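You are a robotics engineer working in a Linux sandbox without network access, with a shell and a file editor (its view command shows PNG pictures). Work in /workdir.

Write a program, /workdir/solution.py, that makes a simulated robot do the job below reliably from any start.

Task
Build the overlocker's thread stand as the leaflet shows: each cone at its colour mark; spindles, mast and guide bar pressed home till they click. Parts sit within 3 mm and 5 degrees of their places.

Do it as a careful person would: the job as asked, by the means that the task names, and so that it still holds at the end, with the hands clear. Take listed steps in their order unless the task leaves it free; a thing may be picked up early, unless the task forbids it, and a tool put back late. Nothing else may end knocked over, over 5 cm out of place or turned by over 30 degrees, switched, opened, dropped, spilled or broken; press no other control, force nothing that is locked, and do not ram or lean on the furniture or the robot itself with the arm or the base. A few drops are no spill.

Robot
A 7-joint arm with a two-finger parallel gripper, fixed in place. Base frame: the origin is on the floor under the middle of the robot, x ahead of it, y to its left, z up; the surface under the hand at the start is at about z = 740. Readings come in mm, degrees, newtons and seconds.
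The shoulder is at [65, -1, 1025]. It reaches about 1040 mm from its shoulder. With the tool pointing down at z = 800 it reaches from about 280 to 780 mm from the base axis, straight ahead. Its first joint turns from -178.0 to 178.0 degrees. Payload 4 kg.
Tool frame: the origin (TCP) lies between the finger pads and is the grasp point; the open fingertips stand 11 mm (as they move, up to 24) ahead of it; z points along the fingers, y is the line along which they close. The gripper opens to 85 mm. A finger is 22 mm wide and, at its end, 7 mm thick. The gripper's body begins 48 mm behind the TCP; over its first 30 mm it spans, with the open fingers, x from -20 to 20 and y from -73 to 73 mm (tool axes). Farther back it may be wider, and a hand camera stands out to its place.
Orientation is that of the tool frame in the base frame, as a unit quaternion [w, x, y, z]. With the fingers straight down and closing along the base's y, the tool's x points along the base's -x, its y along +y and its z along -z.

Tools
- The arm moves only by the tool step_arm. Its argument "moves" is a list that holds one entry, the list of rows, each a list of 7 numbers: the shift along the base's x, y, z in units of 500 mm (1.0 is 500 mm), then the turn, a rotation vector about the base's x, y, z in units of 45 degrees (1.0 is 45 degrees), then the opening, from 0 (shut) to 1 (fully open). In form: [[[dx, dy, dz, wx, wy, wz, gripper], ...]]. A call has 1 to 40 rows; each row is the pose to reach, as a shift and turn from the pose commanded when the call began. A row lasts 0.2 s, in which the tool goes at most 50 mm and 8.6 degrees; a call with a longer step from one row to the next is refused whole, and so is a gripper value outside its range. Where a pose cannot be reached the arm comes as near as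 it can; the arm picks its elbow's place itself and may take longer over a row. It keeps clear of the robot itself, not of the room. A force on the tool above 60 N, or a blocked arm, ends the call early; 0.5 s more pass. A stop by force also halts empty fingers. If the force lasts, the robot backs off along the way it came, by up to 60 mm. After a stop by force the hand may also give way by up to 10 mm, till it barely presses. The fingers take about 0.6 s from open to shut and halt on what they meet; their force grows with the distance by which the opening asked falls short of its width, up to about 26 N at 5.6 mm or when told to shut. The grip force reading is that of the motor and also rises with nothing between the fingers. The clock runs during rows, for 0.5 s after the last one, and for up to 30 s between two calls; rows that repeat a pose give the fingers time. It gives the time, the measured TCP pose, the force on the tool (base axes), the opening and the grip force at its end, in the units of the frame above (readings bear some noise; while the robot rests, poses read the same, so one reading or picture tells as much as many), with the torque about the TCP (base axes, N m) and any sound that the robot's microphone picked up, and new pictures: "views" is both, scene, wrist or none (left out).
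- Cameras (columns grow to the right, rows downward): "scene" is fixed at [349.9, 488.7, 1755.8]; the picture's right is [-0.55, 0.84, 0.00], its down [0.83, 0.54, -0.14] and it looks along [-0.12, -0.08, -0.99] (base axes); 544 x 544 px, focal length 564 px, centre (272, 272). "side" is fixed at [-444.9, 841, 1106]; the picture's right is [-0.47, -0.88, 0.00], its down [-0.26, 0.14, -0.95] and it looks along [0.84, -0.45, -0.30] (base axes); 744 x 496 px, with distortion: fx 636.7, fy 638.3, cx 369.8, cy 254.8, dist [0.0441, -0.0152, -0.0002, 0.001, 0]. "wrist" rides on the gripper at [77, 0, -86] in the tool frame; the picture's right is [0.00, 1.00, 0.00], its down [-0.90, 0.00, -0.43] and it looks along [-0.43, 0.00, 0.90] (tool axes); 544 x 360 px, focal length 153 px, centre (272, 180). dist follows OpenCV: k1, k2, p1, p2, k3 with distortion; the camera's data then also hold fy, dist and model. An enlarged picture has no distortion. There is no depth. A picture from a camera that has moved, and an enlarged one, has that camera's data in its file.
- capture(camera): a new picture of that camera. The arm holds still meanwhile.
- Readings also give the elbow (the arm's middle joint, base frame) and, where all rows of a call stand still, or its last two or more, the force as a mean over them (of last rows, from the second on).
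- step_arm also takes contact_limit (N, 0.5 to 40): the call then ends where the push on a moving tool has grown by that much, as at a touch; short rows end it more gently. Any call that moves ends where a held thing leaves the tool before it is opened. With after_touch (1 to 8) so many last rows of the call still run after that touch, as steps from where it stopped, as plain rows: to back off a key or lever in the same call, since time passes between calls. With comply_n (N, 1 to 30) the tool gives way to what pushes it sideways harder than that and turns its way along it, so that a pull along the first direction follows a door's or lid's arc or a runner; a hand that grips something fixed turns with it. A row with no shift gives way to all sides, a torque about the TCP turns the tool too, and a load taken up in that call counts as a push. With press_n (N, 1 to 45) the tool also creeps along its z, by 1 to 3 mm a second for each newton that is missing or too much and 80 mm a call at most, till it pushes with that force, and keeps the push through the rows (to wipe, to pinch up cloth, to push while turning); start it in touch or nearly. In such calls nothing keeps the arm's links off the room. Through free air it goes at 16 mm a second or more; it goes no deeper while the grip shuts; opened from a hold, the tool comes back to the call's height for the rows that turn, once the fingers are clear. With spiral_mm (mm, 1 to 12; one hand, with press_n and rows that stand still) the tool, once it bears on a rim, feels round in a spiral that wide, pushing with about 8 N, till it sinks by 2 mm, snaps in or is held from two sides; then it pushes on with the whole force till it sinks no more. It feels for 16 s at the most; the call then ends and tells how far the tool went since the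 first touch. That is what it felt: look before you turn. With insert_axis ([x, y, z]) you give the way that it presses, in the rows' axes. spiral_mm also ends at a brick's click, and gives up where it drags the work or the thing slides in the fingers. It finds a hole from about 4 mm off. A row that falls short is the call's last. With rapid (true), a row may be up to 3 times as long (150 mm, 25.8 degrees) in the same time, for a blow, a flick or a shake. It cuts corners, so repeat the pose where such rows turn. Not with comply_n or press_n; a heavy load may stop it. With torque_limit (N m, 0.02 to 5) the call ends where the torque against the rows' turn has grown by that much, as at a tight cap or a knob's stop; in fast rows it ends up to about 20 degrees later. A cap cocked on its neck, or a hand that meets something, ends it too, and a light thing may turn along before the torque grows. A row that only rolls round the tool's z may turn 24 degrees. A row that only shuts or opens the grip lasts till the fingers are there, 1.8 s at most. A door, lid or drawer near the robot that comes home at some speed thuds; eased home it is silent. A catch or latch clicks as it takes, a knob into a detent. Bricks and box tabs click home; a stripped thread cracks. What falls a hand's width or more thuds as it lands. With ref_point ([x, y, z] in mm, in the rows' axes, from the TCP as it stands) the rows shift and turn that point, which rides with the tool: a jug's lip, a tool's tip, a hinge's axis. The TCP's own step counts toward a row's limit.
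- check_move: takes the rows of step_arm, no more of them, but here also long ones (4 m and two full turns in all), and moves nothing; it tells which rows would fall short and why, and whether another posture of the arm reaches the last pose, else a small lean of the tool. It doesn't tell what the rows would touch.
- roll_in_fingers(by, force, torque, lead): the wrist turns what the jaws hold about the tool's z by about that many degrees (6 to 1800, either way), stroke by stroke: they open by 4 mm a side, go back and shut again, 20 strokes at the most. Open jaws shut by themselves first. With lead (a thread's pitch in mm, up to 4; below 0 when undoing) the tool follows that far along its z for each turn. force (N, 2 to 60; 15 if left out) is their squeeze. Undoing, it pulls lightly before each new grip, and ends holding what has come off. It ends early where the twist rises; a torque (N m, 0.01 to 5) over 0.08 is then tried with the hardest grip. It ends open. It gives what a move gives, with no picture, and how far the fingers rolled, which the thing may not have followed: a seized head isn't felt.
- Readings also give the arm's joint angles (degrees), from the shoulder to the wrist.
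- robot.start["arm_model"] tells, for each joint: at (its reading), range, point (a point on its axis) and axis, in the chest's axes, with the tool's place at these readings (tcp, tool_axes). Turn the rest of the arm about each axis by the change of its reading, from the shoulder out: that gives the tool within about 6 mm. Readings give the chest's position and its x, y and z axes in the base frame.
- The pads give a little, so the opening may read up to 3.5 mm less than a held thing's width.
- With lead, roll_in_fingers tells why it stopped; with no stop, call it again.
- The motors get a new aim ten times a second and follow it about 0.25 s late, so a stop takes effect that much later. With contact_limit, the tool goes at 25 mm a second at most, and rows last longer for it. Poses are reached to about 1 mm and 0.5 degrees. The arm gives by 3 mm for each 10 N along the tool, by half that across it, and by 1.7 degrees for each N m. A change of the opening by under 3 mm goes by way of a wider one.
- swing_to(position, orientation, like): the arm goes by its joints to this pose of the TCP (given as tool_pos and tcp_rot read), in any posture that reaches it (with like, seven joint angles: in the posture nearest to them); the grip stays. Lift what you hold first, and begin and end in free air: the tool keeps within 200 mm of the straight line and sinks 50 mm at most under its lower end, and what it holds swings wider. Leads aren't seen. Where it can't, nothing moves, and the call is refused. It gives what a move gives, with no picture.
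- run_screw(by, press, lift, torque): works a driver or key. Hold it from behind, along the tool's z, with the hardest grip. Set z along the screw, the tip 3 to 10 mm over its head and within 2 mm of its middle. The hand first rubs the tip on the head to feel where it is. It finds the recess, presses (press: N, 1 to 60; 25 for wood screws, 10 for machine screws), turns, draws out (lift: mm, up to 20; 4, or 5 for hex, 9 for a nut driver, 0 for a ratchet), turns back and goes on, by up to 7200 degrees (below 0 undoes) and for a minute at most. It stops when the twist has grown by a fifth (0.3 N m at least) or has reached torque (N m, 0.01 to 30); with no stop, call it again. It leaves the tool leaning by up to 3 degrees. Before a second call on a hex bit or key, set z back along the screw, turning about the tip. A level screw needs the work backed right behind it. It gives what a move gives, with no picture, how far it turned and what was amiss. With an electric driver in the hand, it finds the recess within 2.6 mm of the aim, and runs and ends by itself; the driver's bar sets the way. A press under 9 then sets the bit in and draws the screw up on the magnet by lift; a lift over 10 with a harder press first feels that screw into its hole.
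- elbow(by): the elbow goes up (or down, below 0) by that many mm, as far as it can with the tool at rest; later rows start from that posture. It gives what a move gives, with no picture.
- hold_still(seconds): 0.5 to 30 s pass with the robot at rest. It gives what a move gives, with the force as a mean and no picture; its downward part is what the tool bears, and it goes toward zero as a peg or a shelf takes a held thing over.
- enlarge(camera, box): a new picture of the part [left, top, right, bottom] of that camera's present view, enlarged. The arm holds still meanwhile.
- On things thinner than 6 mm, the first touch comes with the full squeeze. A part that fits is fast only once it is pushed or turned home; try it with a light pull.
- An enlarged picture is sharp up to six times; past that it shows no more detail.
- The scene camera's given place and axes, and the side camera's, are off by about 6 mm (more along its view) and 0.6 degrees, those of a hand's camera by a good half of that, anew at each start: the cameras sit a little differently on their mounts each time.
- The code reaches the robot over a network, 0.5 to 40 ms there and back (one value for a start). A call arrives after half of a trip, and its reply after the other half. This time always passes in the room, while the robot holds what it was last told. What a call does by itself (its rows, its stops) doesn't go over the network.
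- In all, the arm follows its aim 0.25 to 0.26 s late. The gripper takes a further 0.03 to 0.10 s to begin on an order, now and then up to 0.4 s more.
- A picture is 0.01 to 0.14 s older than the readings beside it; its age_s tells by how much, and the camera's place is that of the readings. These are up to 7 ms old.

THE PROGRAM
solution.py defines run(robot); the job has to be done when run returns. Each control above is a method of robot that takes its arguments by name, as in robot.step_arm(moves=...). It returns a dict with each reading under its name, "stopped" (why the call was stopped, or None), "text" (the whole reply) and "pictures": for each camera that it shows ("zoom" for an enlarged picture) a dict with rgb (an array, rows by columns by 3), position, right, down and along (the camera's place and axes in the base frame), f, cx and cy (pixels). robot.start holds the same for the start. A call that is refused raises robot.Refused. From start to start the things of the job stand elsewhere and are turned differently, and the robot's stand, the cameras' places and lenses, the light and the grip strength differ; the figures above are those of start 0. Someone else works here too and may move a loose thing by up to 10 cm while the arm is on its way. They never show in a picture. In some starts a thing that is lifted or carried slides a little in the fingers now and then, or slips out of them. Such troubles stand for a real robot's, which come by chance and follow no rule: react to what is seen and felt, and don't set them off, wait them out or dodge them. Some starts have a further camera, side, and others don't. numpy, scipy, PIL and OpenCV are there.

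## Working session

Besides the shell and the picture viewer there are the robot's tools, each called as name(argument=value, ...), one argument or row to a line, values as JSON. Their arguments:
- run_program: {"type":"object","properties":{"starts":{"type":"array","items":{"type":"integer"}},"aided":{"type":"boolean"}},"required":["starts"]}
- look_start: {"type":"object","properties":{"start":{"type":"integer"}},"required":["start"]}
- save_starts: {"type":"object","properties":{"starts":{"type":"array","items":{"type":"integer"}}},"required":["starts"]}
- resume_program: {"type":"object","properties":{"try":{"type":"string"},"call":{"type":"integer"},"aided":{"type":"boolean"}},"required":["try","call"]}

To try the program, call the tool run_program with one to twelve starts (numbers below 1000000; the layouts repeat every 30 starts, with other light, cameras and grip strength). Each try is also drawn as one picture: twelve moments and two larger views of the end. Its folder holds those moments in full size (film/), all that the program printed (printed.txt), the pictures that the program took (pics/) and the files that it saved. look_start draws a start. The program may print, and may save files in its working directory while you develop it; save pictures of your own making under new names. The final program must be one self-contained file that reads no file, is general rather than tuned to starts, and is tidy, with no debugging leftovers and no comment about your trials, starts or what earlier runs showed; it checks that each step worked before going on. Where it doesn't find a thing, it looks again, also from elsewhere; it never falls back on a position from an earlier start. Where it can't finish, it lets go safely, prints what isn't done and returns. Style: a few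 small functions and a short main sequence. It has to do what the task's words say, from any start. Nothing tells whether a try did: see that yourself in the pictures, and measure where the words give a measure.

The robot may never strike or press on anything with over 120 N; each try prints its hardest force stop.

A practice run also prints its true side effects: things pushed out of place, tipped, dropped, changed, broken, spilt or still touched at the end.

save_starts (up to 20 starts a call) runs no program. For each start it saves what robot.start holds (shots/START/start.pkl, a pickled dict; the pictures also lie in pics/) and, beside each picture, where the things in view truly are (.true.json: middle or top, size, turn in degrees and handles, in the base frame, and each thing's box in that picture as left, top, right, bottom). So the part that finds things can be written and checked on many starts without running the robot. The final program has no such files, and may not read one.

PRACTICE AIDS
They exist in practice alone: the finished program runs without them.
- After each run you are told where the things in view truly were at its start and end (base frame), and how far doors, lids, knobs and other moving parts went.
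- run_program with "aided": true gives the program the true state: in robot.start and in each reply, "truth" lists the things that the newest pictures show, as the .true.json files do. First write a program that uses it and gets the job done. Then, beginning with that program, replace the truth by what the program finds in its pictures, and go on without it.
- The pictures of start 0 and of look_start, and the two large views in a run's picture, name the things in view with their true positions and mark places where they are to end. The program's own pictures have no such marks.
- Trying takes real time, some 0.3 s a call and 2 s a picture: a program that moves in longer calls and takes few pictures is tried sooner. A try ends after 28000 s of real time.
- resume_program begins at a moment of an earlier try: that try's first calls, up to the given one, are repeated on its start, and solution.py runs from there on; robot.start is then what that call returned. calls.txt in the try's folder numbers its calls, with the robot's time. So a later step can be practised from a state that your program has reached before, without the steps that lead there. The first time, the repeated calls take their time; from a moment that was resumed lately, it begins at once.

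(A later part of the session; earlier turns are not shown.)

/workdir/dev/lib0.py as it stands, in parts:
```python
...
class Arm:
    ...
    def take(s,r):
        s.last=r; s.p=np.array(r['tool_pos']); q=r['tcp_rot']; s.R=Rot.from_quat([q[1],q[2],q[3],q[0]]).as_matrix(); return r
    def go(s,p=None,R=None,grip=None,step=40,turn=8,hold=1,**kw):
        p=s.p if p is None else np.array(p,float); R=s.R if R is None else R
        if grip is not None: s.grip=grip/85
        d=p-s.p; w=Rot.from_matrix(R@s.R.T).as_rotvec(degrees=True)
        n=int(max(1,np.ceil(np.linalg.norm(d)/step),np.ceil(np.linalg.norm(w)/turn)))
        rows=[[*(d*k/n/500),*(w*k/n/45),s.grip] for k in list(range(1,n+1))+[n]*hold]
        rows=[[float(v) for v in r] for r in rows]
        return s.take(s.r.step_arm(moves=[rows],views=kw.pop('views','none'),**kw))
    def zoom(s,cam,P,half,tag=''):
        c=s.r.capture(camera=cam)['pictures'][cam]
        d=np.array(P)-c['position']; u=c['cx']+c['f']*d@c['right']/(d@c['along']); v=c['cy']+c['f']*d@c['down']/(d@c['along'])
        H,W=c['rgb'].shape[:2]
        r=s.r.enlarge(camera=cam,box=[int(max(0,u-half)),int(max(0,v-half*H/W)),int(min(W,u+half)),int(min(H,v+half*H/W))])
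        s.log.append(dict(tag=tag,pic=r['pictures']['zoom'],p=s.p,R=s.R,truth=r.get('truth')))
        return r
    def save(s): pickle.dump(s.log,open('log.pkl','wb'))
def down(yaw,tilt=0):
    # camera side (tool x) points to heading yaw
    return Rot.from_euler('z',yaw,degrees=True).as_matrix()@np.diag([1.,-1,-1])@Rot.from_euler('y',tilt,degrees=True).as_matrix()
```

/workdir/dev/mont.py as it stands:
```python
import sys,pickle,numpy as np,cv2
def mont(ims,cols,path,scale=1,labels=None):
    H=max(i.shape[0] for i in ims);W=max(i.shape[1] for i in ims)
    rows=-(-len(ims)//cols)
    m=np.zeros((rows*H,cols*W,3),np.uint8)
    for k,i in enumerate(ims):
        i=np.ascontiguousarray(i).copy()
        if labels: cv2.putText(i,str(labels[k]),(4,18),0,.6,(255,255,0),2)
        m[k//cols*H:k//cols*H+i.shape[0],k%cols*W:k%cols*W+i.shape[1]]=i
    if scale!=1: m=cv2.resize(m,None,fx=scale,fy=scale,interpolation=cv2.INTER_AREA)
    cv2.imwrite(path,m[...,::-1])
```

View /workdir/pics/a.png

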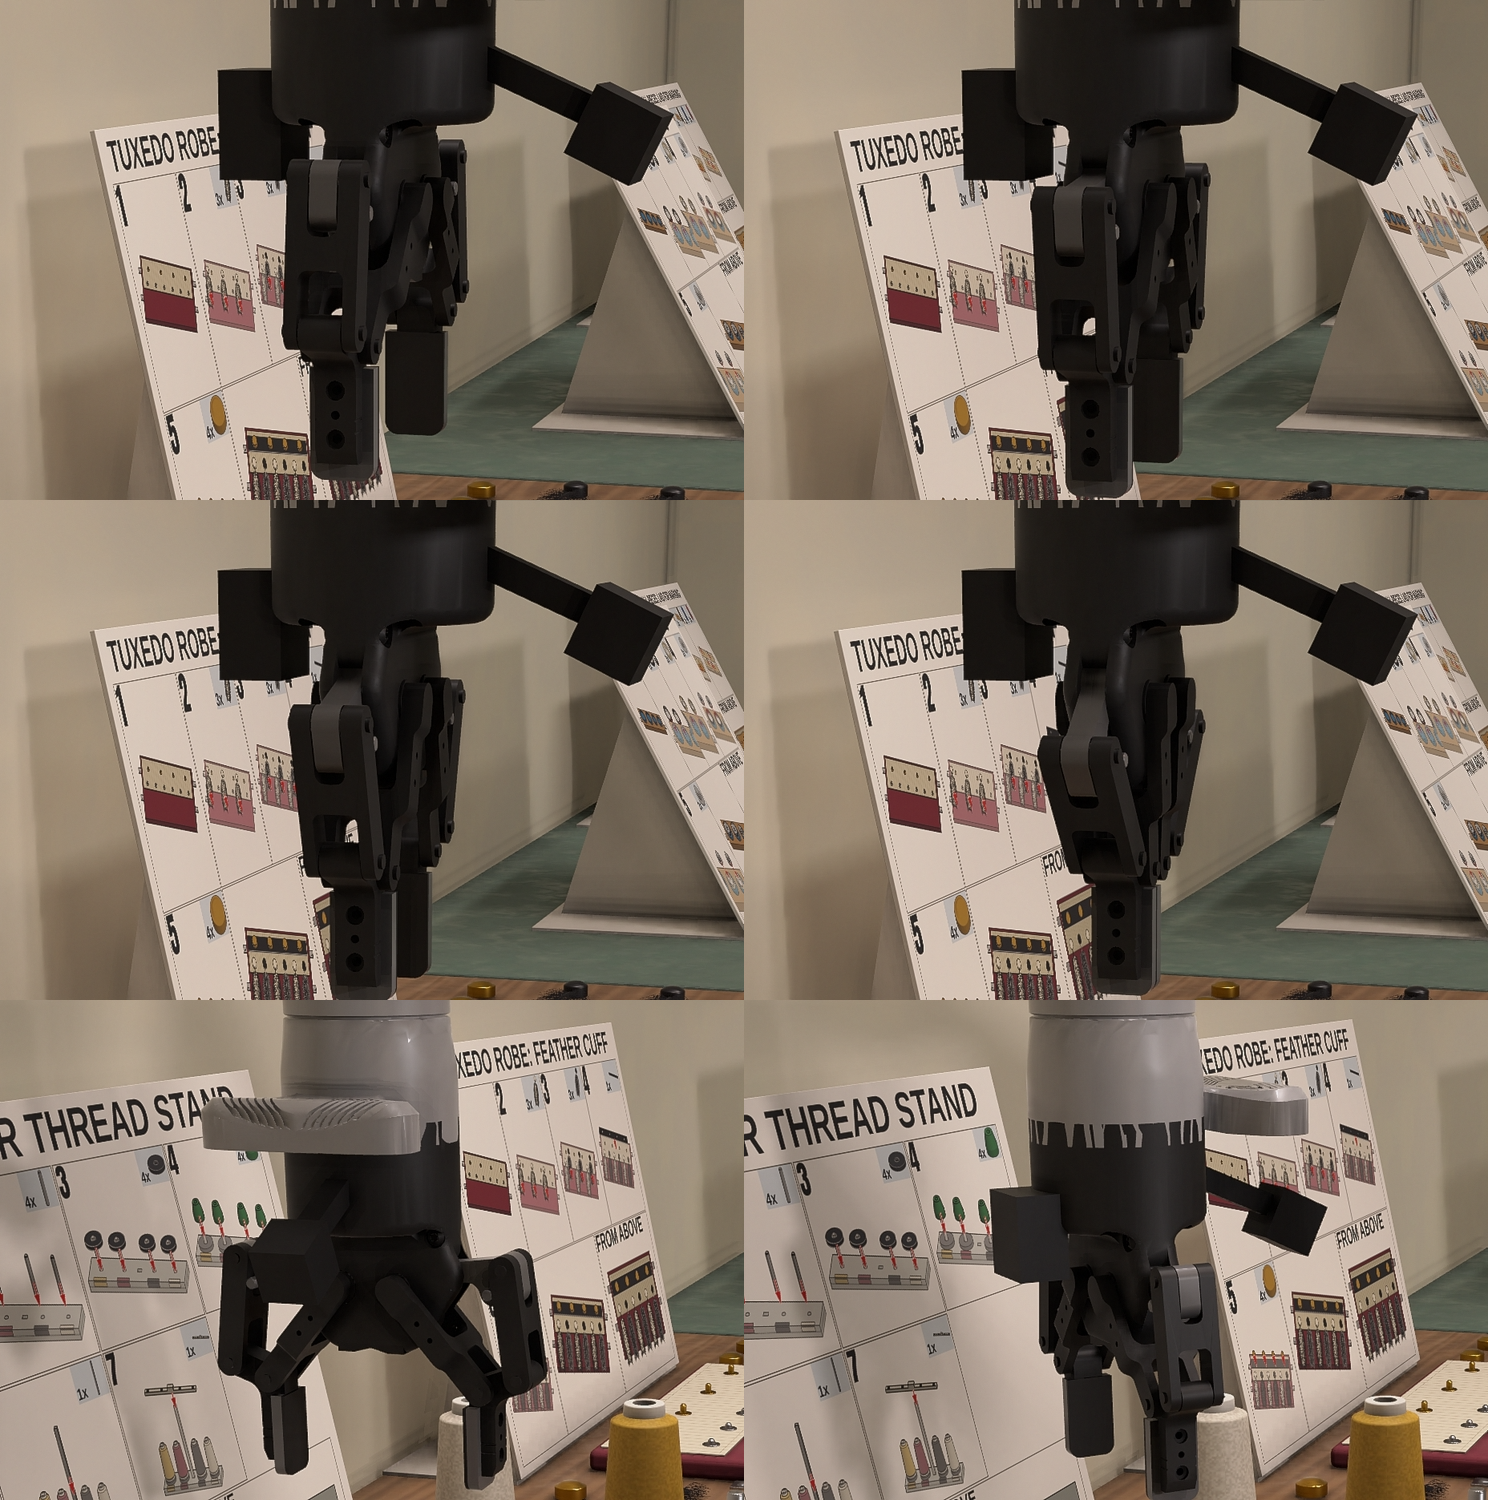

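View /workdir/pics/b.png

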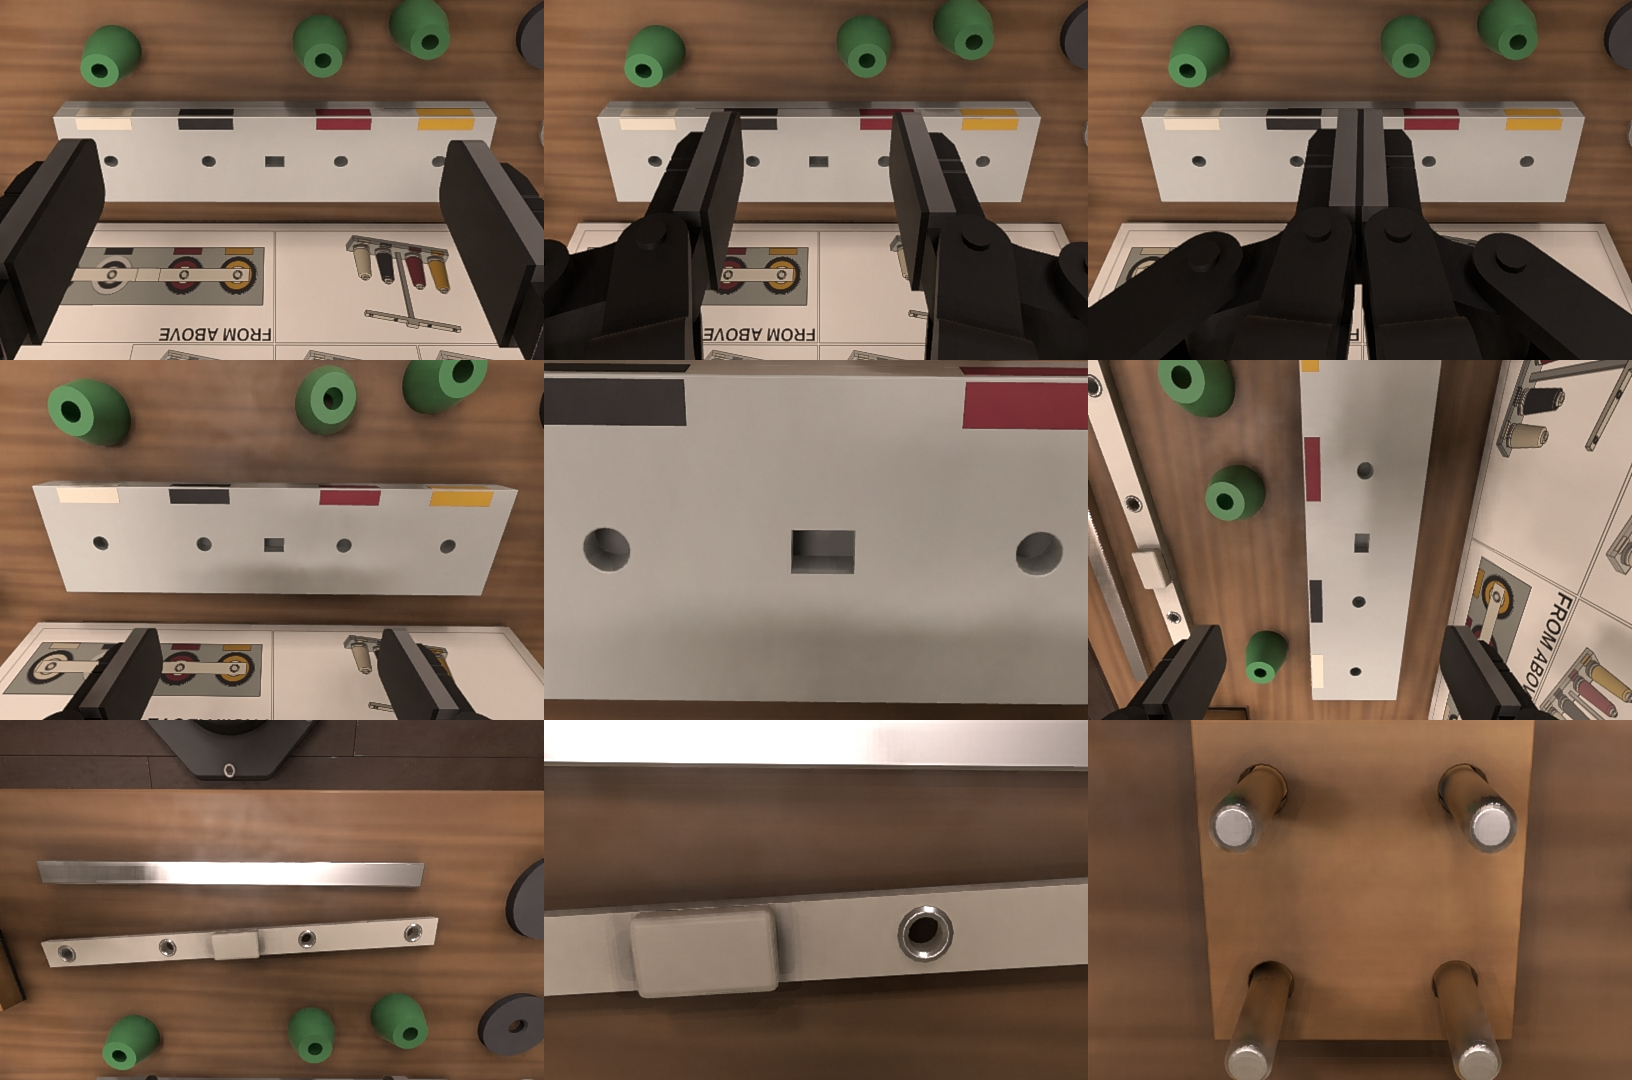

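View /workdir/pics/c.png

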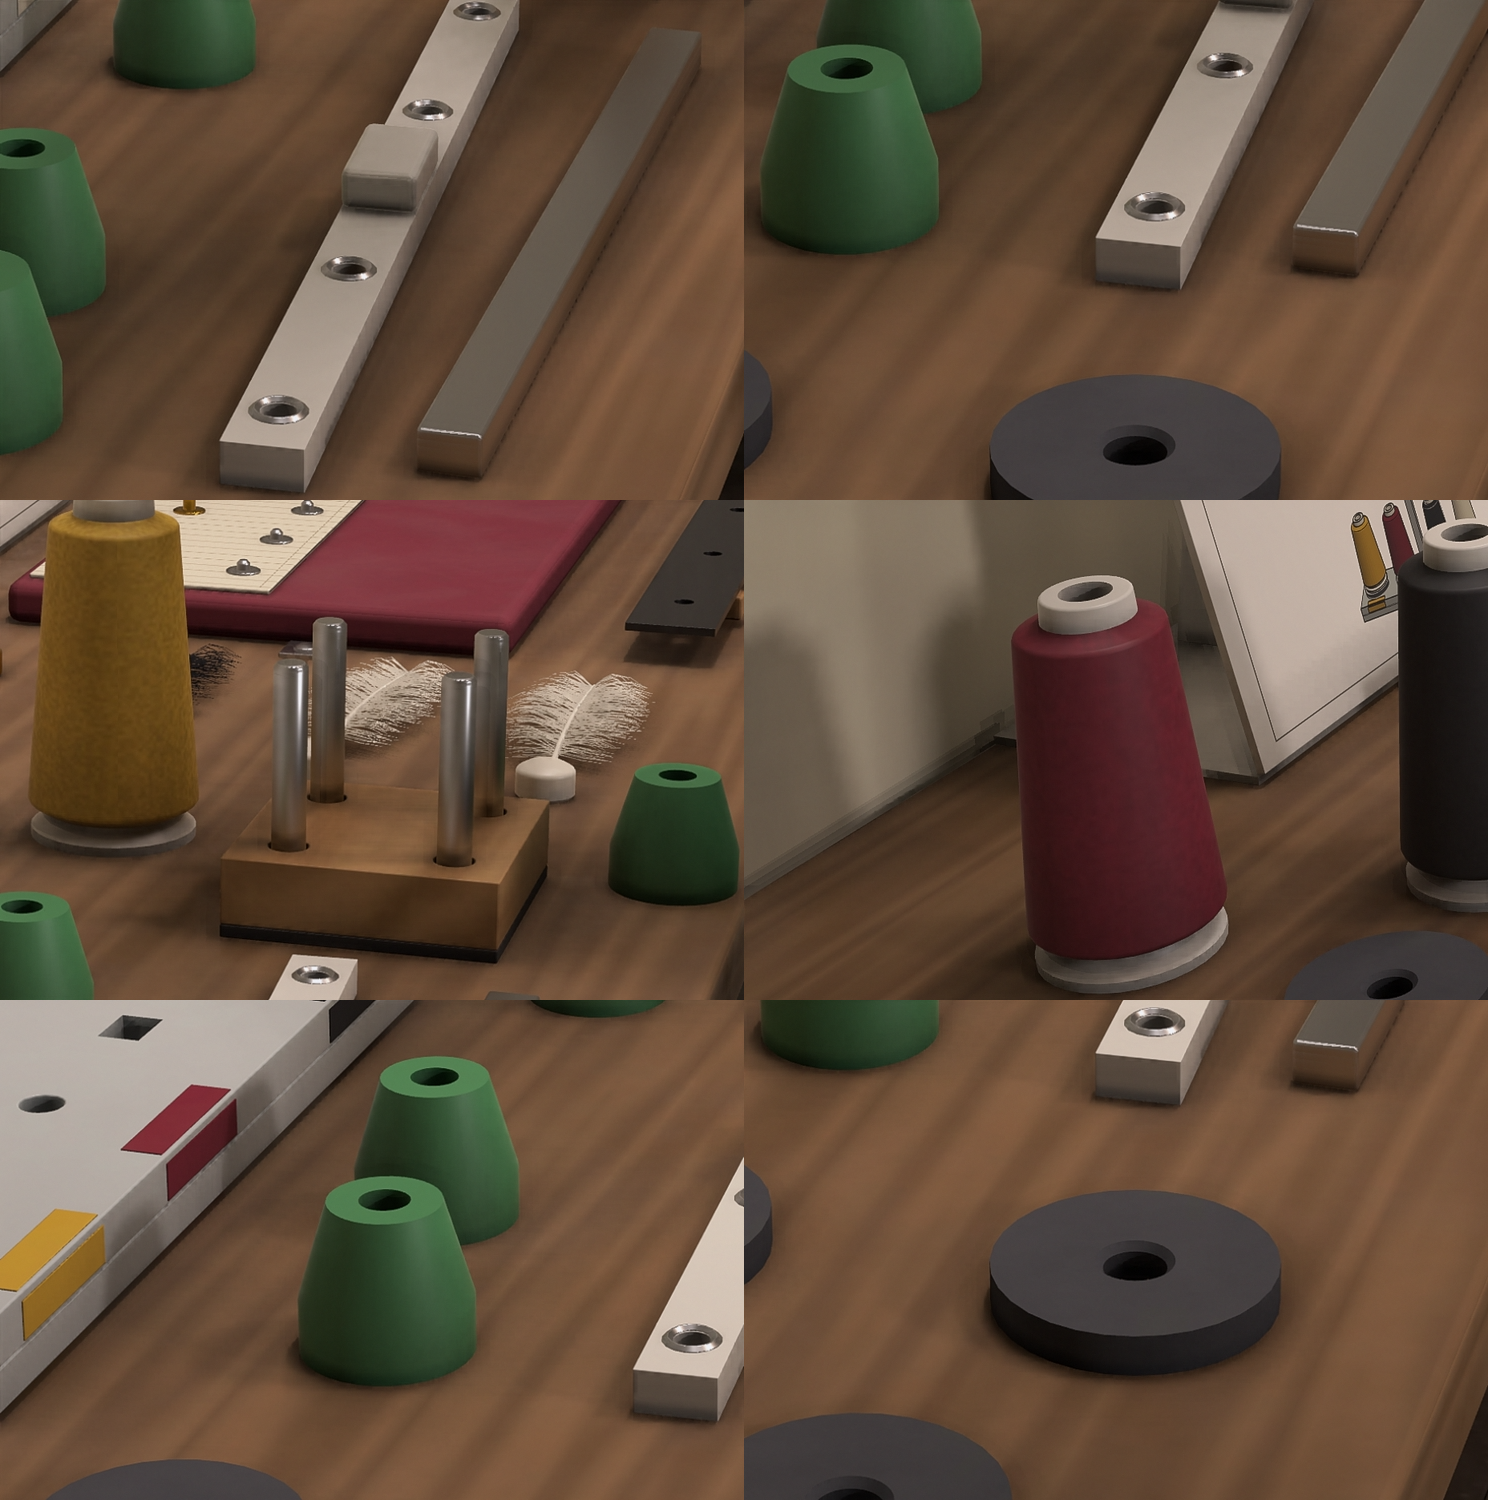

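```bash
cd /workdir; cat > dev/vis0.py <<'E'
import sys;sys.path.insert(0,'/workdir/dev')
from mont import *
from scipy.spatial.transform import Rotation as Rot
def cam(pic):
    return np.array(pic['position'],float), np.array([pic['right'],pic['down'],pic['along']],float)
def proj(pic,P):
    c,A=cam(pic); q=(np.asarray(P,float)-c)@A.T
    return q[...,:2]/q[...,2:]*pic['f']+[pic['cx'],pic['cy']]
def ortho(pic,o,ex,ey,w,h,res):
    X,Y=np.meshgrid(np.arange(-w/2,w/2+1e-6,res),np.arange(h/2,-h/2-1e-6,-res))
    uv=(proj(pic,np.array(o)+X[...,None]*ex+Y[...,None]*ey)-.5).astype(np.float32)
    return cv2.remap(pic['rgb'],uv[...,0],uv[...,1],cv2.INTER_CUBIC)
def grid(im,w,h,res,step=10):
    im=im.copy();o=im.copy()
    for x in np.arange(-(w//2//step)*step,w/2+1,step):
        u=int(round((x+w/2)/res)); cv2.line(o,(u,0),(u,im.shape[0]),(0,255,255),1); cv2.putText(im,str(int(x)),(u+1,10),0,.3,(255,255,0),1)
    for y in np.arange(-(h//2//step)*step,h/2+1,step):
        v=int(round((h/2-y)/res)); cv2.line(o,(0,v),(im.shape[1],v),(0,255,255),1); cv2.putText(im,str(int(y)),(1,v-1),0,.3,(255,255,0),1)
    return cv2.addWeighted(im,.7,o,.3,0)
E
python3 -c "
import sys;sys.path.insert(0,'dev')
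from vis0 import *
L=pickle.load(open('runs/003_start0/log.pkl','rb'))
B=np.array([389,537,764.]); ex=np.array([.7071,-.7071,0]); ey=np.array([.7071,.7071,0]); ez=np.array([0,0,1.])
ims=[grid(ortho(L[i]['pic'],B,ex,ey,340,100,.22),340,100,.22) for i in [10,11]]
ims.append(grid(ortho(L[16]['pic'],B-190*ey+20*ex-14*ez,ex,ey,340,100,.22),340,100,.22))
mont(ims,1,'pics/a.png')
for l in L[::4]:
    c,A=cam(l['pic']); print(l['tag'],np.round(l['R'].T@(c-l['p']),2),np.round(A@l['R'],4).tolist())
print(L[17]['truth'],L[20]['truth'])
"
```

```text
grip85 [ 227.79  803.37 -139.84] [[0.9558, -0.2942, 0.0031], [0.084, 0.283, 0.9554], [-0.282, -0.9129, 0.2952]]
grip40 [ 227.79  803.37 -139.84] [[0.9558, -0.2942, 0.0031], [0.084, 0.283, 0.9554], [-0.282, -0.9129, 0.2952]]
grip0 [ 227.79  803.37 -139.84] [[0.9558, -0.2942, 0.0031], [0.084, 0.283, 0.9554], [-0.282, -0.9129, 0.2952]]
base [ 76.59   0.64 -86.62] [[-0.0007, 1.0, 0.0005], [-0.9032, -0.0005, -0.429], [-0.429, -0.0008, 0.9032]]
bars [ 76.43  -0.35 -86.44] [[-0.001, 1.0, -0.0004], [-0.9034, -0.0011, -0.4288], [-0.4288, 0.0001, 0.9034]]
block [ 76.18   0.21 -86.32] [[-0.0006, 1.0, 0.0005], [-0.9031, -0.0002, -0.4296], [-0.4296, -0.0007, 0.903]]
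pad [ 248.66 1045.12 -189.3 ] [[0.9558, -0.2942, 0.0003], [0.0865, 0.282, 0.9555], [-0.2812, -0.9132, 0.2949]]
[{'name': 'thread stand base', 'centre': [389.0, 537.0, 752.0], 'size': [320.0, 80.0, 24.0], 'yaw': -45.0, 'tilt': 0, 'foot_top_z': [740.0, 764.0]}, {'name': 'felt pad', 'centre': [70.0, 614.0, 744.0], 'size': [54.0, 51.0, 8.0], 'yaw': -149.0, 'tilt': 0, 'foot_top_z': [740.0, 748.0]}, {'name': 'cone adapter', 'centre': [245.0, 535.0, 757.0], 'size': [38.0, 36.0, 34.0], 'yaw': 80.0, 'tilt': 0, 'foot_top_z': [740.0, 774.0]}, {'name': 'yellow thread cone', 'centre': [549.0, 294.0, 794.0], 'size': [52.0, 49.0, 108.0], 'yaw': 109.0, 'tilt': 0, 'foot_top_z': [740.0, 848.0]}, {'name': 'felt pad', 'centre': [117.0, 535.0, 744.0], 'size': [54.0, 51.0, 8.0], 'yaw': -119.0, 'tilt': 0, 'foot_top_z': [740.0, 748.0]}, {'name': 'cone adapter', 'centre': [412.0, 397.0, 757.0], 'size': [38.0, 36.0, 34.0], 'yaw': 10.0, 'tilt': 0, 'foot_top_z': [740.0, 774.0]}, {'name': 'red thread cone', 'centre': [220.0, 795.0, 794.0], 'size': [52.0, 49.0, 108.0], 'yaw': 41.0, 'tilt': 0, 'foot_top_z': [740.0, 848.0]}, {'name': 'felt pad', 'centre': [151.0, 738.0, 744.0], 'size': [54.0, 51.0, 8.0], 'yaw': 45.0, 'tilt': 0, 'foot_top_z': [740.0, 748.0]}, {'name': 'cone adapter', 'centre': [303.0, 496.0, 757.0], 'size': [38.0, 36.0, 34.0], 'yaw': -127.0, 'tilt': 0, 'foot_top_z': [740.0, 774.0]}, {'name': 'black thread cone', 'centre': [213.0, 693.0, 794.0], 'size': [52.0, 49.0, 108.0], 'yaw': -118.0, 'tilt': 0, 'foot_top_z': [740.0, 848.0]}, {'name': 'felt pad', 'centre': [180.0, 610.0, 744.0], 'size': [54.0, 51.0, 8.0], 'yaw': 147.0, 'tilt': 0, 'foot_top_z': [740.0, 748.0]}, {'name': 'cone adapter', 'centre': [425.0, 174.0, 757.0], 'size': [38.0, 36.0, 34.0], 'yaw': -129.0, 'tilt': 0, 'foot_top_z':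 [740.0, 774.0]}, {'name': 'white thread cone', 'centre': [604.0, 379.0, 794.0], 'size': [52.0, 49.0, 108.0], 'yaw': -144.0, 'tilt': 0, 'foot_top_z': [740.0, 848.0]}, {'name': 'spindle', 'centre': [415.0, 258.0, 781.0], 'size': [10.0, 10.0, 74.0], 'yaw': 135.0, 'tilt': 0, 'foot_top_z': [744.0, 818.0]}, {'name': 'spindle', 'centre': [449.0, 292.0, 781.0], 'size': [10.0, 10.0, 74.0], 'yaw': 135.0, 'tilt': 0, 'foot_top_z': [744.0, 818.0]}, {'name': 'spindle', 'centre': [449.0, 224.0, 781.0], 'size': [10.0, 10.0, 74.0], 'yaw': 135.0, 'tilt': 0, 'foot_top_z': [744.0, 818.0]}] [{'name': 'thread stand base', 'centre': [389.0, 537.0, 752.0], 'size': [320.0, 80.0, 24.0], 'yaw': -45.0, 'tilt': 0, 'foot_top_z': [740.0, 764.0]}, {'name': 'felt pad', 'centre': [70.0, 614.0, 744.0], 'size': [54.0, 51.0, 8.0], 'yaw': -149.0, 'tilt': 0, 'foot_top_z': [740.0, 748.0]}, {'name': 'cone adapter', 'centre': [245.0, 535.0, 757.0], 'size': [38.0, 36.0, 34.0], 'yaw': 80.0, 'tilt': 0, 'foot_top_z': [740.0, 774.0]}, {'name': 'yellow thread cone', 'centre': [549.0, 294.0, 794.0], 'size': [52.0, 49.0, 108.0], 'yaw': 109.0, 'tilt': 0, 'foot_top_z': [740.0, 848.0]}, {'name': 'felt pad', 'centre': [117.0, 535.0, 744.0], 'size': [54.0, 51.0, 8.0], 'yaw': -119.0, 'tilt': 0, 'foot_top_z': [740.0, 748.0]}, {'name': 'cone adapter', 'centre': [412.0, 397.0, 757.0], 'size': [38.0, 36.0, 34.0], 'yaw': 10.0, 'tilt': 0, 'foot_top_z': [740.0, 774.0]}, {'name': 'red thread cone', 'centre': [220.0, 795.0, 794.0], 'size': [52.0, 49.0, 108.0], 'yaw': 41.0, 'tilt': 0, 'foot_top_z': [740.0, 848.0]}, {'name': 'felt pad', 'centre': [151.0, 738.0, 744.0], 'size': [54.0, 51.0, 8.0], 'yaw': 45.0, 'tilt': 0, 'foot_top_z': [740.0, 748.0]}, {'name': 'cone adapter', 'centre': [303.0, 496.0, 757.0], 'size': [38.0, 36.0, 34.0], 'yaw':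 -127.0, 'tilt': 0, 'foot_top_z': [740.0, 774.0]}, {'name': 'black thread cone', 'centre': [213.0, 693.0, 794.0], 'size': [52.0, 49.0, 108.0], 'yaw': -118.0, 'tilt': 0, 'foot_top_z': [740.0, 848.0]}, {'name': 'felt pad', 'centre': [180.0, 610.0, 744.0], 'size': [54.0, 51.0, 8.0], 'yaw': 147.0, 'tilt': 0, 'foot_top_z': [740.0, 748.0]}, {'name': 'cone adapter', 'centre': [425.0, 174.0, 757.0], 'size': [38.0, 36.0, 34.0], 'yaw': -129.0, 'tilt': 0, 'foot_top_z': [740.0, 774.0]}, {'name': 'white thread cone', 'centre': [604.0, 379.0, 794.0], 'size': [52.0, 49.0, 108.0], 'yaw': -144.0, 'tilt': 0, 'foot_top_z': [740.0, 848.0]}, {'name': 'spindle', 'centre': [415.0, 258.0, 781.0], 'size': [10.0, 10.0, 74.0], 'yaw': 135.0, 'tilt': 0, 'foot_top_z': [744.0, 818.0]}, {'name': 'spindle', 'centre': [449.0, 292.0, 781.0], 'size': [10.0, 10.0, 74.0], 'yaw': 135.0, 'tilt': 0, 'foot_top_z': [744.0, 818.0]}, {'name': 'spindle', 'centre': [449.0, 224.0, 781.0], 'size': [10.0, 10.0, 74.0], 'yaw': 135.0, 'tilt': 0, 'foot_top_z': [744.0, 818.0]}]
```

View /workdir/pics/a.png

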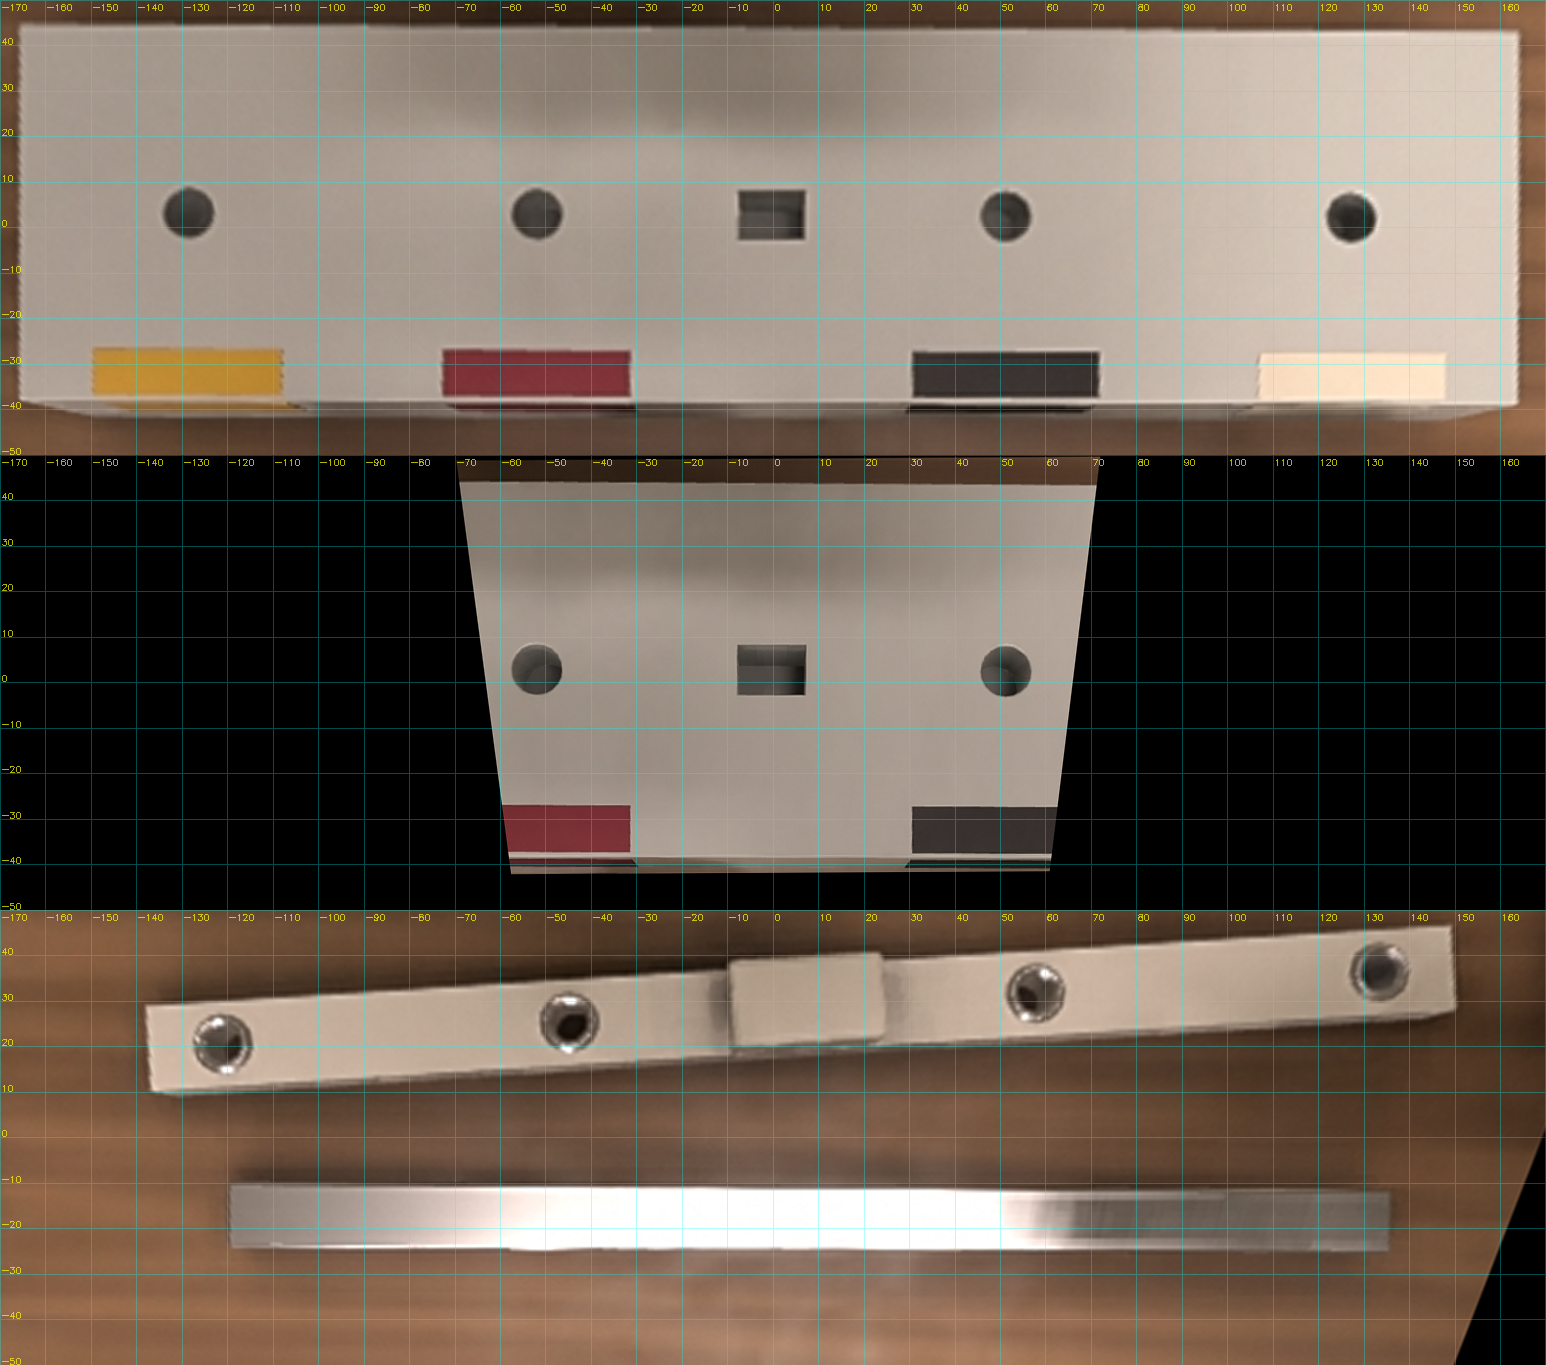

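```bash
cd /workdir; cat > dev/t2.py <<'E'
def run(robot):
    a=Arm(robot)
    b=[t for t in robot.start['truth'] if 'base' in t['name']][0]
    B=np.array(b['centre'])+[0,0,12]; y=np.radians(b['yaw']); ex=np.array([np.cos(y),np.sin(y),0]); ey=np.array([-np.sin(y),np.cos(y),0]); ez=np.array([0,0,1.])
    S=lambda x,y,z: B+x*ex+y*ey+z*ez
    out=b['yaw']+90
    R=down(out,25); print('tool z',R[:,2])
    q=Rot.from_matrix(R).as_quat()
    p=S(0,-120,250)
    az=np.degrees(np.arctan2(p[1],p[0]-60))
    r=a.take(robot.swing_to(position=p.tolist(),orientation=[q[3],*q[:3]],like=[az,20,0,90,0,50,0])); print(r['text'])
    def view(x,y,z,h,t,half):
        a.go(S(x,y,z),down(out+h,t),hold=2)
        r=a.zoom('wrist',S(0,0,0),half,f'{x} {y} {z} {h} {t}')
        a.log[-1]['read']={k:r.get(k) for k in ['tool_pos','tcp_rot','joint angles']}
        print(a.p,r.get('tool_pos'),a.last['joint angles'], a.last['stopped'])
    view(0,-60,200,0,25,100)
    view(0,-40,120,0,25,110)
    view(0,-110,120,0,0,110)
    view(0,-40,150,0,40,110)
    view(60,-40,150,70,0,100)
    view(30,-40,150,70,20,100)
    view(-60,-40,150,-70,0,100)
    view(-30,-40,150,-70,20,100)
    view(0,-40,80,0,25,60)
    a.save()
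    for g,t in [(0,0),(12,0),(38,0),(54,0),(70,0),(85,0),(0,25),(54,25)]:
        a.go(S(88,-15,50),down(out+(90 if g<30 and t==0 else 0),t) if False else down(out-60,t),grip=g,hold=4)
        a.go(S(88,-15,32))
        r=a.go(S(88,-15,0),step=1.5,contact_limit=4)
        print(g,t,r['grip_width'],a.p[2]-764,r['wrist_force'],r['stopped'])
        if g==0: print(r['text'])
        a.go(a.p+[0,0,20])
E
cat dev/lib0.py dev/t2.py > solution.py
```

```text
(no output)
```

run_program(
  starts=[3],
  aided=true,
)

```text
start 3: the program ran to its end; ended at 77 s after 60 calls; force stops 0; side effects: none; picture: runs/004_start3/film.png
truly, at the start (base frame, mm): thread stand base middle [607.0, 149.0, 752.0], turned -94.0 degrees; felt pad middle [432.0, 444.0, 744.0], turned 118.0 degrees; cone adapter middle [513.0, 426.0, 757.0], turned -133.0 degrees; yellow thread cone middle [535.0, -125.0, 794.0], turned 43.0 degrees; felt pad middle [390.0, 335.0, 744.0], turned -153.0 degrees; cone adapter middle [514.0, 192.0, 757.0], turned -35.0 degrees; red thread cone middle [605.0, 452.0, 794.0], turned 90.0 degrees; felt pad middle [501.0, 276.0, 744.0], turned 88.0 degrees; cone adapter middle [441.0, -22.0, 757.0], turned 178.0 degrees; black thread cone middle [610.0, 372.0, 794.0], turned -2.0 degrees; felt pad middle [725.0, 449.0, 744.0], turned 161.0 degrees; cone adapter middle [515.0, 93.0, 757.0], turned 131.0 degrees; white thread cone middle [618.0, -73.0, 794.0], turned 84.0 degrees; spindle middle [426.0, -61.0, 781.0], turned 90.0 degrees; spindle middle [474.0, -61.0, 781.0], turned 90.0 degrees; spindle middle [426.0, -109.0, 781.0], turned 90.0 degrees
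truly, at the end (base frame, mm): thread stand base middle [607.0, 149.0, 752.0], turned -94.0 degrees; felt pad middle [432.0, 444.0, 744.0], turned 118.0 degrees; cone adapter middle [513.0, 426.0, 757.0], turned -133.0 degrees; yellow thread cone middle [535.0, -125.0, 794.0], turned 43.0 degrees; felt pad middle [390.0, 335.0, 744.0], turned -153.0 degrees; cone adapter middle [514.0, 192.0, 757.0], turned -35.0 degrees; red thread cone middle [605.0, 452.0, 794.0], turned 90.0 degrees; felt pad middle [501.0, 276.0, 744.0], turned 88.0 degrees; cone adapter middle [441.0, -22.0, 757.0], turned 178.0 degrees; black thread cone middle [610.0, 372.0, 794.0], turned -2.0 degrees; felt pad middle [725.0, 449.0, 744.0], turned 161.0 degrees; cone adapter middle [515.0, 93.0, 757.0], turned 131.0 degrees; white thread cone middle [618.0, -73.0, 794.0], turned 84.0 degrees; spindle middle [426.0, -61.0, 781.0], turned 90.0 degrees; spindle middle [474.0, -61.0, 781.0], turned 90.0 degrees; spindle middle [426.0, -109.0, 781.0], turned 90.0 degrees
3.0
tool_pos: [585.4, 61.5, 787.9]
tcp_rot: [0.002, 0.848, -0.53, 0.0]
wrist_force: [-0.6, -0.1, 0.6]
moment: [-0.01, -0.02, -0.01]
grip_width: 0.0
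grasp_force: 22.4
joint angles: [11.8, 46.3, 8.8, 88.0, -8.6, 46.6, -63.7]
elbow: [356.7, 54.3, 1315.0]
joints allow a turn about the tool's z of: [150.0, -290.0]
chest position: [-0.1, 0.1, 1024.8]
chest axes: [[1.0, 0.0, 0.0], [0.0, 1.0, 0.0], [0.0, 0.0, 1.0]]
stopped in row 9: the force on the tool changed by as much as was asked; the commanded pose now lies on the row's line, as far along as the tool got
12 0 12.2 24.200000000000045 [0.1, 0.9, 0.1] stopped in row 9: the force on the tool changed by as much as was asked; the commanded pose now lies on the row's line, as far along as the tool got
38 0 38.2 22.899999999999977 [0.2, -0.2, 0.5] stopped in row 9: the force on the tool changed by as much as was asked; the commanded pose now lies on the row's line, as far along as the tool got
54 0 53.9 20.299999999999955 [-0.2, -0.3, 0.8] stopped in row 11: the force on the tool changed by as much as was asked; the commanded pose now lies on the row's line, as far along as the tool got
70 0 69.9 15.799999999999955 [-0.3, 0.5, 1.5] stopped in row 15: the force on the tool changed by as much as was asked; the commanded pose now lies on the row's line, as far along as the tool got
85 0 84.9 10.600000000000023 [-0.3, -0.4, 2.7] stopped in row 20: the force on the tool changed by as much as was asked; the commanded pose now lies on the row's line, as far along as the tool got
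0 25 0.0 26.399999999999977 [-0.3, -0.3, 1.2] stopped in row 7: the force on the tool changed by as much as was asked; the commanded pose now lies on the row's line, as far along as the tool got
clock: 70.8
tool_pos: [585.1, 63.5, 790.4]
tcp_rot: [0.117, 0.828, -0.516, 0.184]
wrist_force: [-0.3, -0.3, 1.2]
moment: [0.02, 0.03, -0.03]
grip_width: 0.0
grasp_force: 19.8
joint angles: [39.4, 49.1, 29.9, 95.5, 5.0, 36.7, -87.2]
elbow: [310.5, 200.0, 1296.8]
joints allow a turn about the tool's z of: [140.0, -310.0]
chest position: [-0.1, 0.1, 1024.8]
chest axes: [[1.0, 0.0, 0.0], [0.0, 1.0, 0.0], [0.0, 0.0, 1.0]]
stopped in row 7: the force on the tool changed by as much as was asked; the commanded pose now lies on the row's line, as far along as the tool got
54 25 54.2 22.700000000000045 [0.0, 0.2, 1.0] stopped in row 10: the force on the tool changed by as much as was asked; the commanded pose now lies on the row's line, as far along as the tool got
```

```bash
cd /workdir; cat runs/004*/printed.txt
```

```text
tool z [ 0.42158878 -0.02948036 -0.90630779]
clock: 6.8
tool_pos: [487.7, 157.2, 1014.2]
tcp_rot: [0.008, 0.976, -0.034, 0.216]
wrist_force: [-0.3, -0.3, 0.3]
moment: [0.01, -0.01, 0.01]
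grip_width: 85.2
grasp_force: 0.0
joint angles: [55.2, 8.7, 30.2, 110.0, 12.0, 41.2, -37.7]
elbow: [105.5, 52.1, 1440.2]
chest position: [-0.1, 0.1, 1024.8]
chest axes: [[1.0, 0.0, 0.0], [0.0, 1.0, 0.0], [0.0, 0.0, 1.0]]
[546.7 152.3 963.6] None [45.0, 19.3, 27.4, 107.2, 2.6, 32.7, -26.8] None
[567.2 151.7 884.2] None [39.4, 28.9, 23.0, 110.1, -1.4, 20.1, -24.1] None
[497.9 157.6 883.4] None [28.9, 31.0, 13.7, 97.4, -8.8, 52.3, -15.6] None
[567.4 153.2 913.6] None [59.8, 28.4, 43.0, 121.7, 8.6, 1.4, -39.1] None
[562.2  90.3 915.4] None [-1.1, 35.4, -18.3, 84.0, 11.5, 62.6, 46.9] None
[565.5 123.1 913.1] None [-16.0, 33.2, -29.1, 96.0, -2.2, 43.2, 59.6] None
[570.6 210.6 915. ] None [33.5, 39.6, 20.5, 75.6, -14.2, 67.2, -85.7] None
[568.1 181.8 913.4] None [46.4, 42.5, 29.6, 76.6, 0.3, 67.3, -97.6] None
[568.7 151.  844.3] None [30.2, 32.6, 10.6, 111.8, 20.9, 14.4, -45.8] None
0 0 0.0 23.899999999999977 [-0.6, -0.1, 0.6] stopped in row 9: the force on the tool changed by as much as was asked; the commanded pose now lies on the row's line, as far along as the tool got
clock: 33.0
tool_pos: [585.4, 61.5, 787.9]
tcp_rot: [0.002, 0.848, -0.53, 0.0]
wrist_force: [-0.6, -0.1, 0.6]
moment: [-0.01, -0.02, -0.01]
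grip_width: 0.0
grasp_force: 22.4
joint angles: [11.8, 46.3, 8.8, 88.0, -8.6, 46.6, -63.7]
elbow: [356.7, 54.3, 1315.0]
joints allow a turn about the tool's z of: [150.0, -290.0]
chest position: [-0.1, 0.1, 1024.8]
chest axes: [[1.0, 0.0, 0.0], [0.0, 1.0, 0.0], [0.0, 0.0, 1.0]]
stopped in row 9: the force on the tool changed by as much as was asked; the commanded pose now lies on the row's line, as far along as the tool got
12 0 12.2 24.200000000000045 [0.1, 0.9, 0.1] stopped in row 9: the force on the tool changed by as much as was asked; the commanded pose now lies on the row's line, as far along as the tool got
38 0 38.2 22.899999999999977 [0.2, -0.2, 0.5] stopped in row 9: the force on the tool changed by as much as was asked; the commanded pose now lies on the row's line, as far along as the tool got
54 0 53.9 20.299999999999955 [-0.2, -0.3, 0.8] stopped in row 11: the force on the tool changed by as much as was asked; the commanded pose now lies on the row's line, as far along as the tool got
70 0 69.9 15.799999999999955 [-0.3, 0.5, 1.5] stopped in row 15: the force on the tool changed by as much as was asked; the commanded pose now lies on the row's line, as far along as the tool got
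85 0 84.9 10.600000000000023 [-0.3, -0.4, 2.7] stopped in row 20: the force on the tool changed by as much as was asked; the commanded pose now lies on the row's line, as far along as the tool got
0 25 0.0 26.399999999999977 [-0.3, -0.3, 1.2] stopped in row 7: the force on the tool changed by as much as was asked; the commanded pose now lies on the row's line, as far along as the tool got
clock: 70.8
tool_pos: [585.1, 63.5, 790.4]
tcp_rot: [0.117, 0.828, -0.516, 0.184]
wrist_force: [-0.3, -0.3, 1.2]
moment: [0.02, 0.03, -0.03]
grip_width: 0.0
grasp_force: 19.8
joint angles: [39.4, 49.1, 29.9, 95.5, 5.0, 36.7, -87.2]
elbow: [310.5, 200.0, 1296.8]
joints allow a turn about the tool's z of: [140.0, -310.0]
chest position: [-0.1, 0.1, 1024.8]
chest axes: [[1.0, 0.0, 0.0], [0.0, 1.0, 0.0], [0.0, 0.0, 1.0]]
stopped in row 7: the force on the tool changed by as much as was asked; the commanded pose now lies on the row's line, as far along as the tool got
54 25 54.2 22.700000000000045 [0.0, 0.2, 1.0] stopped in row 10: the force on the tool changed by as much as was asked; the commanded pose now lies on the row's line, as far along as the tool got
```

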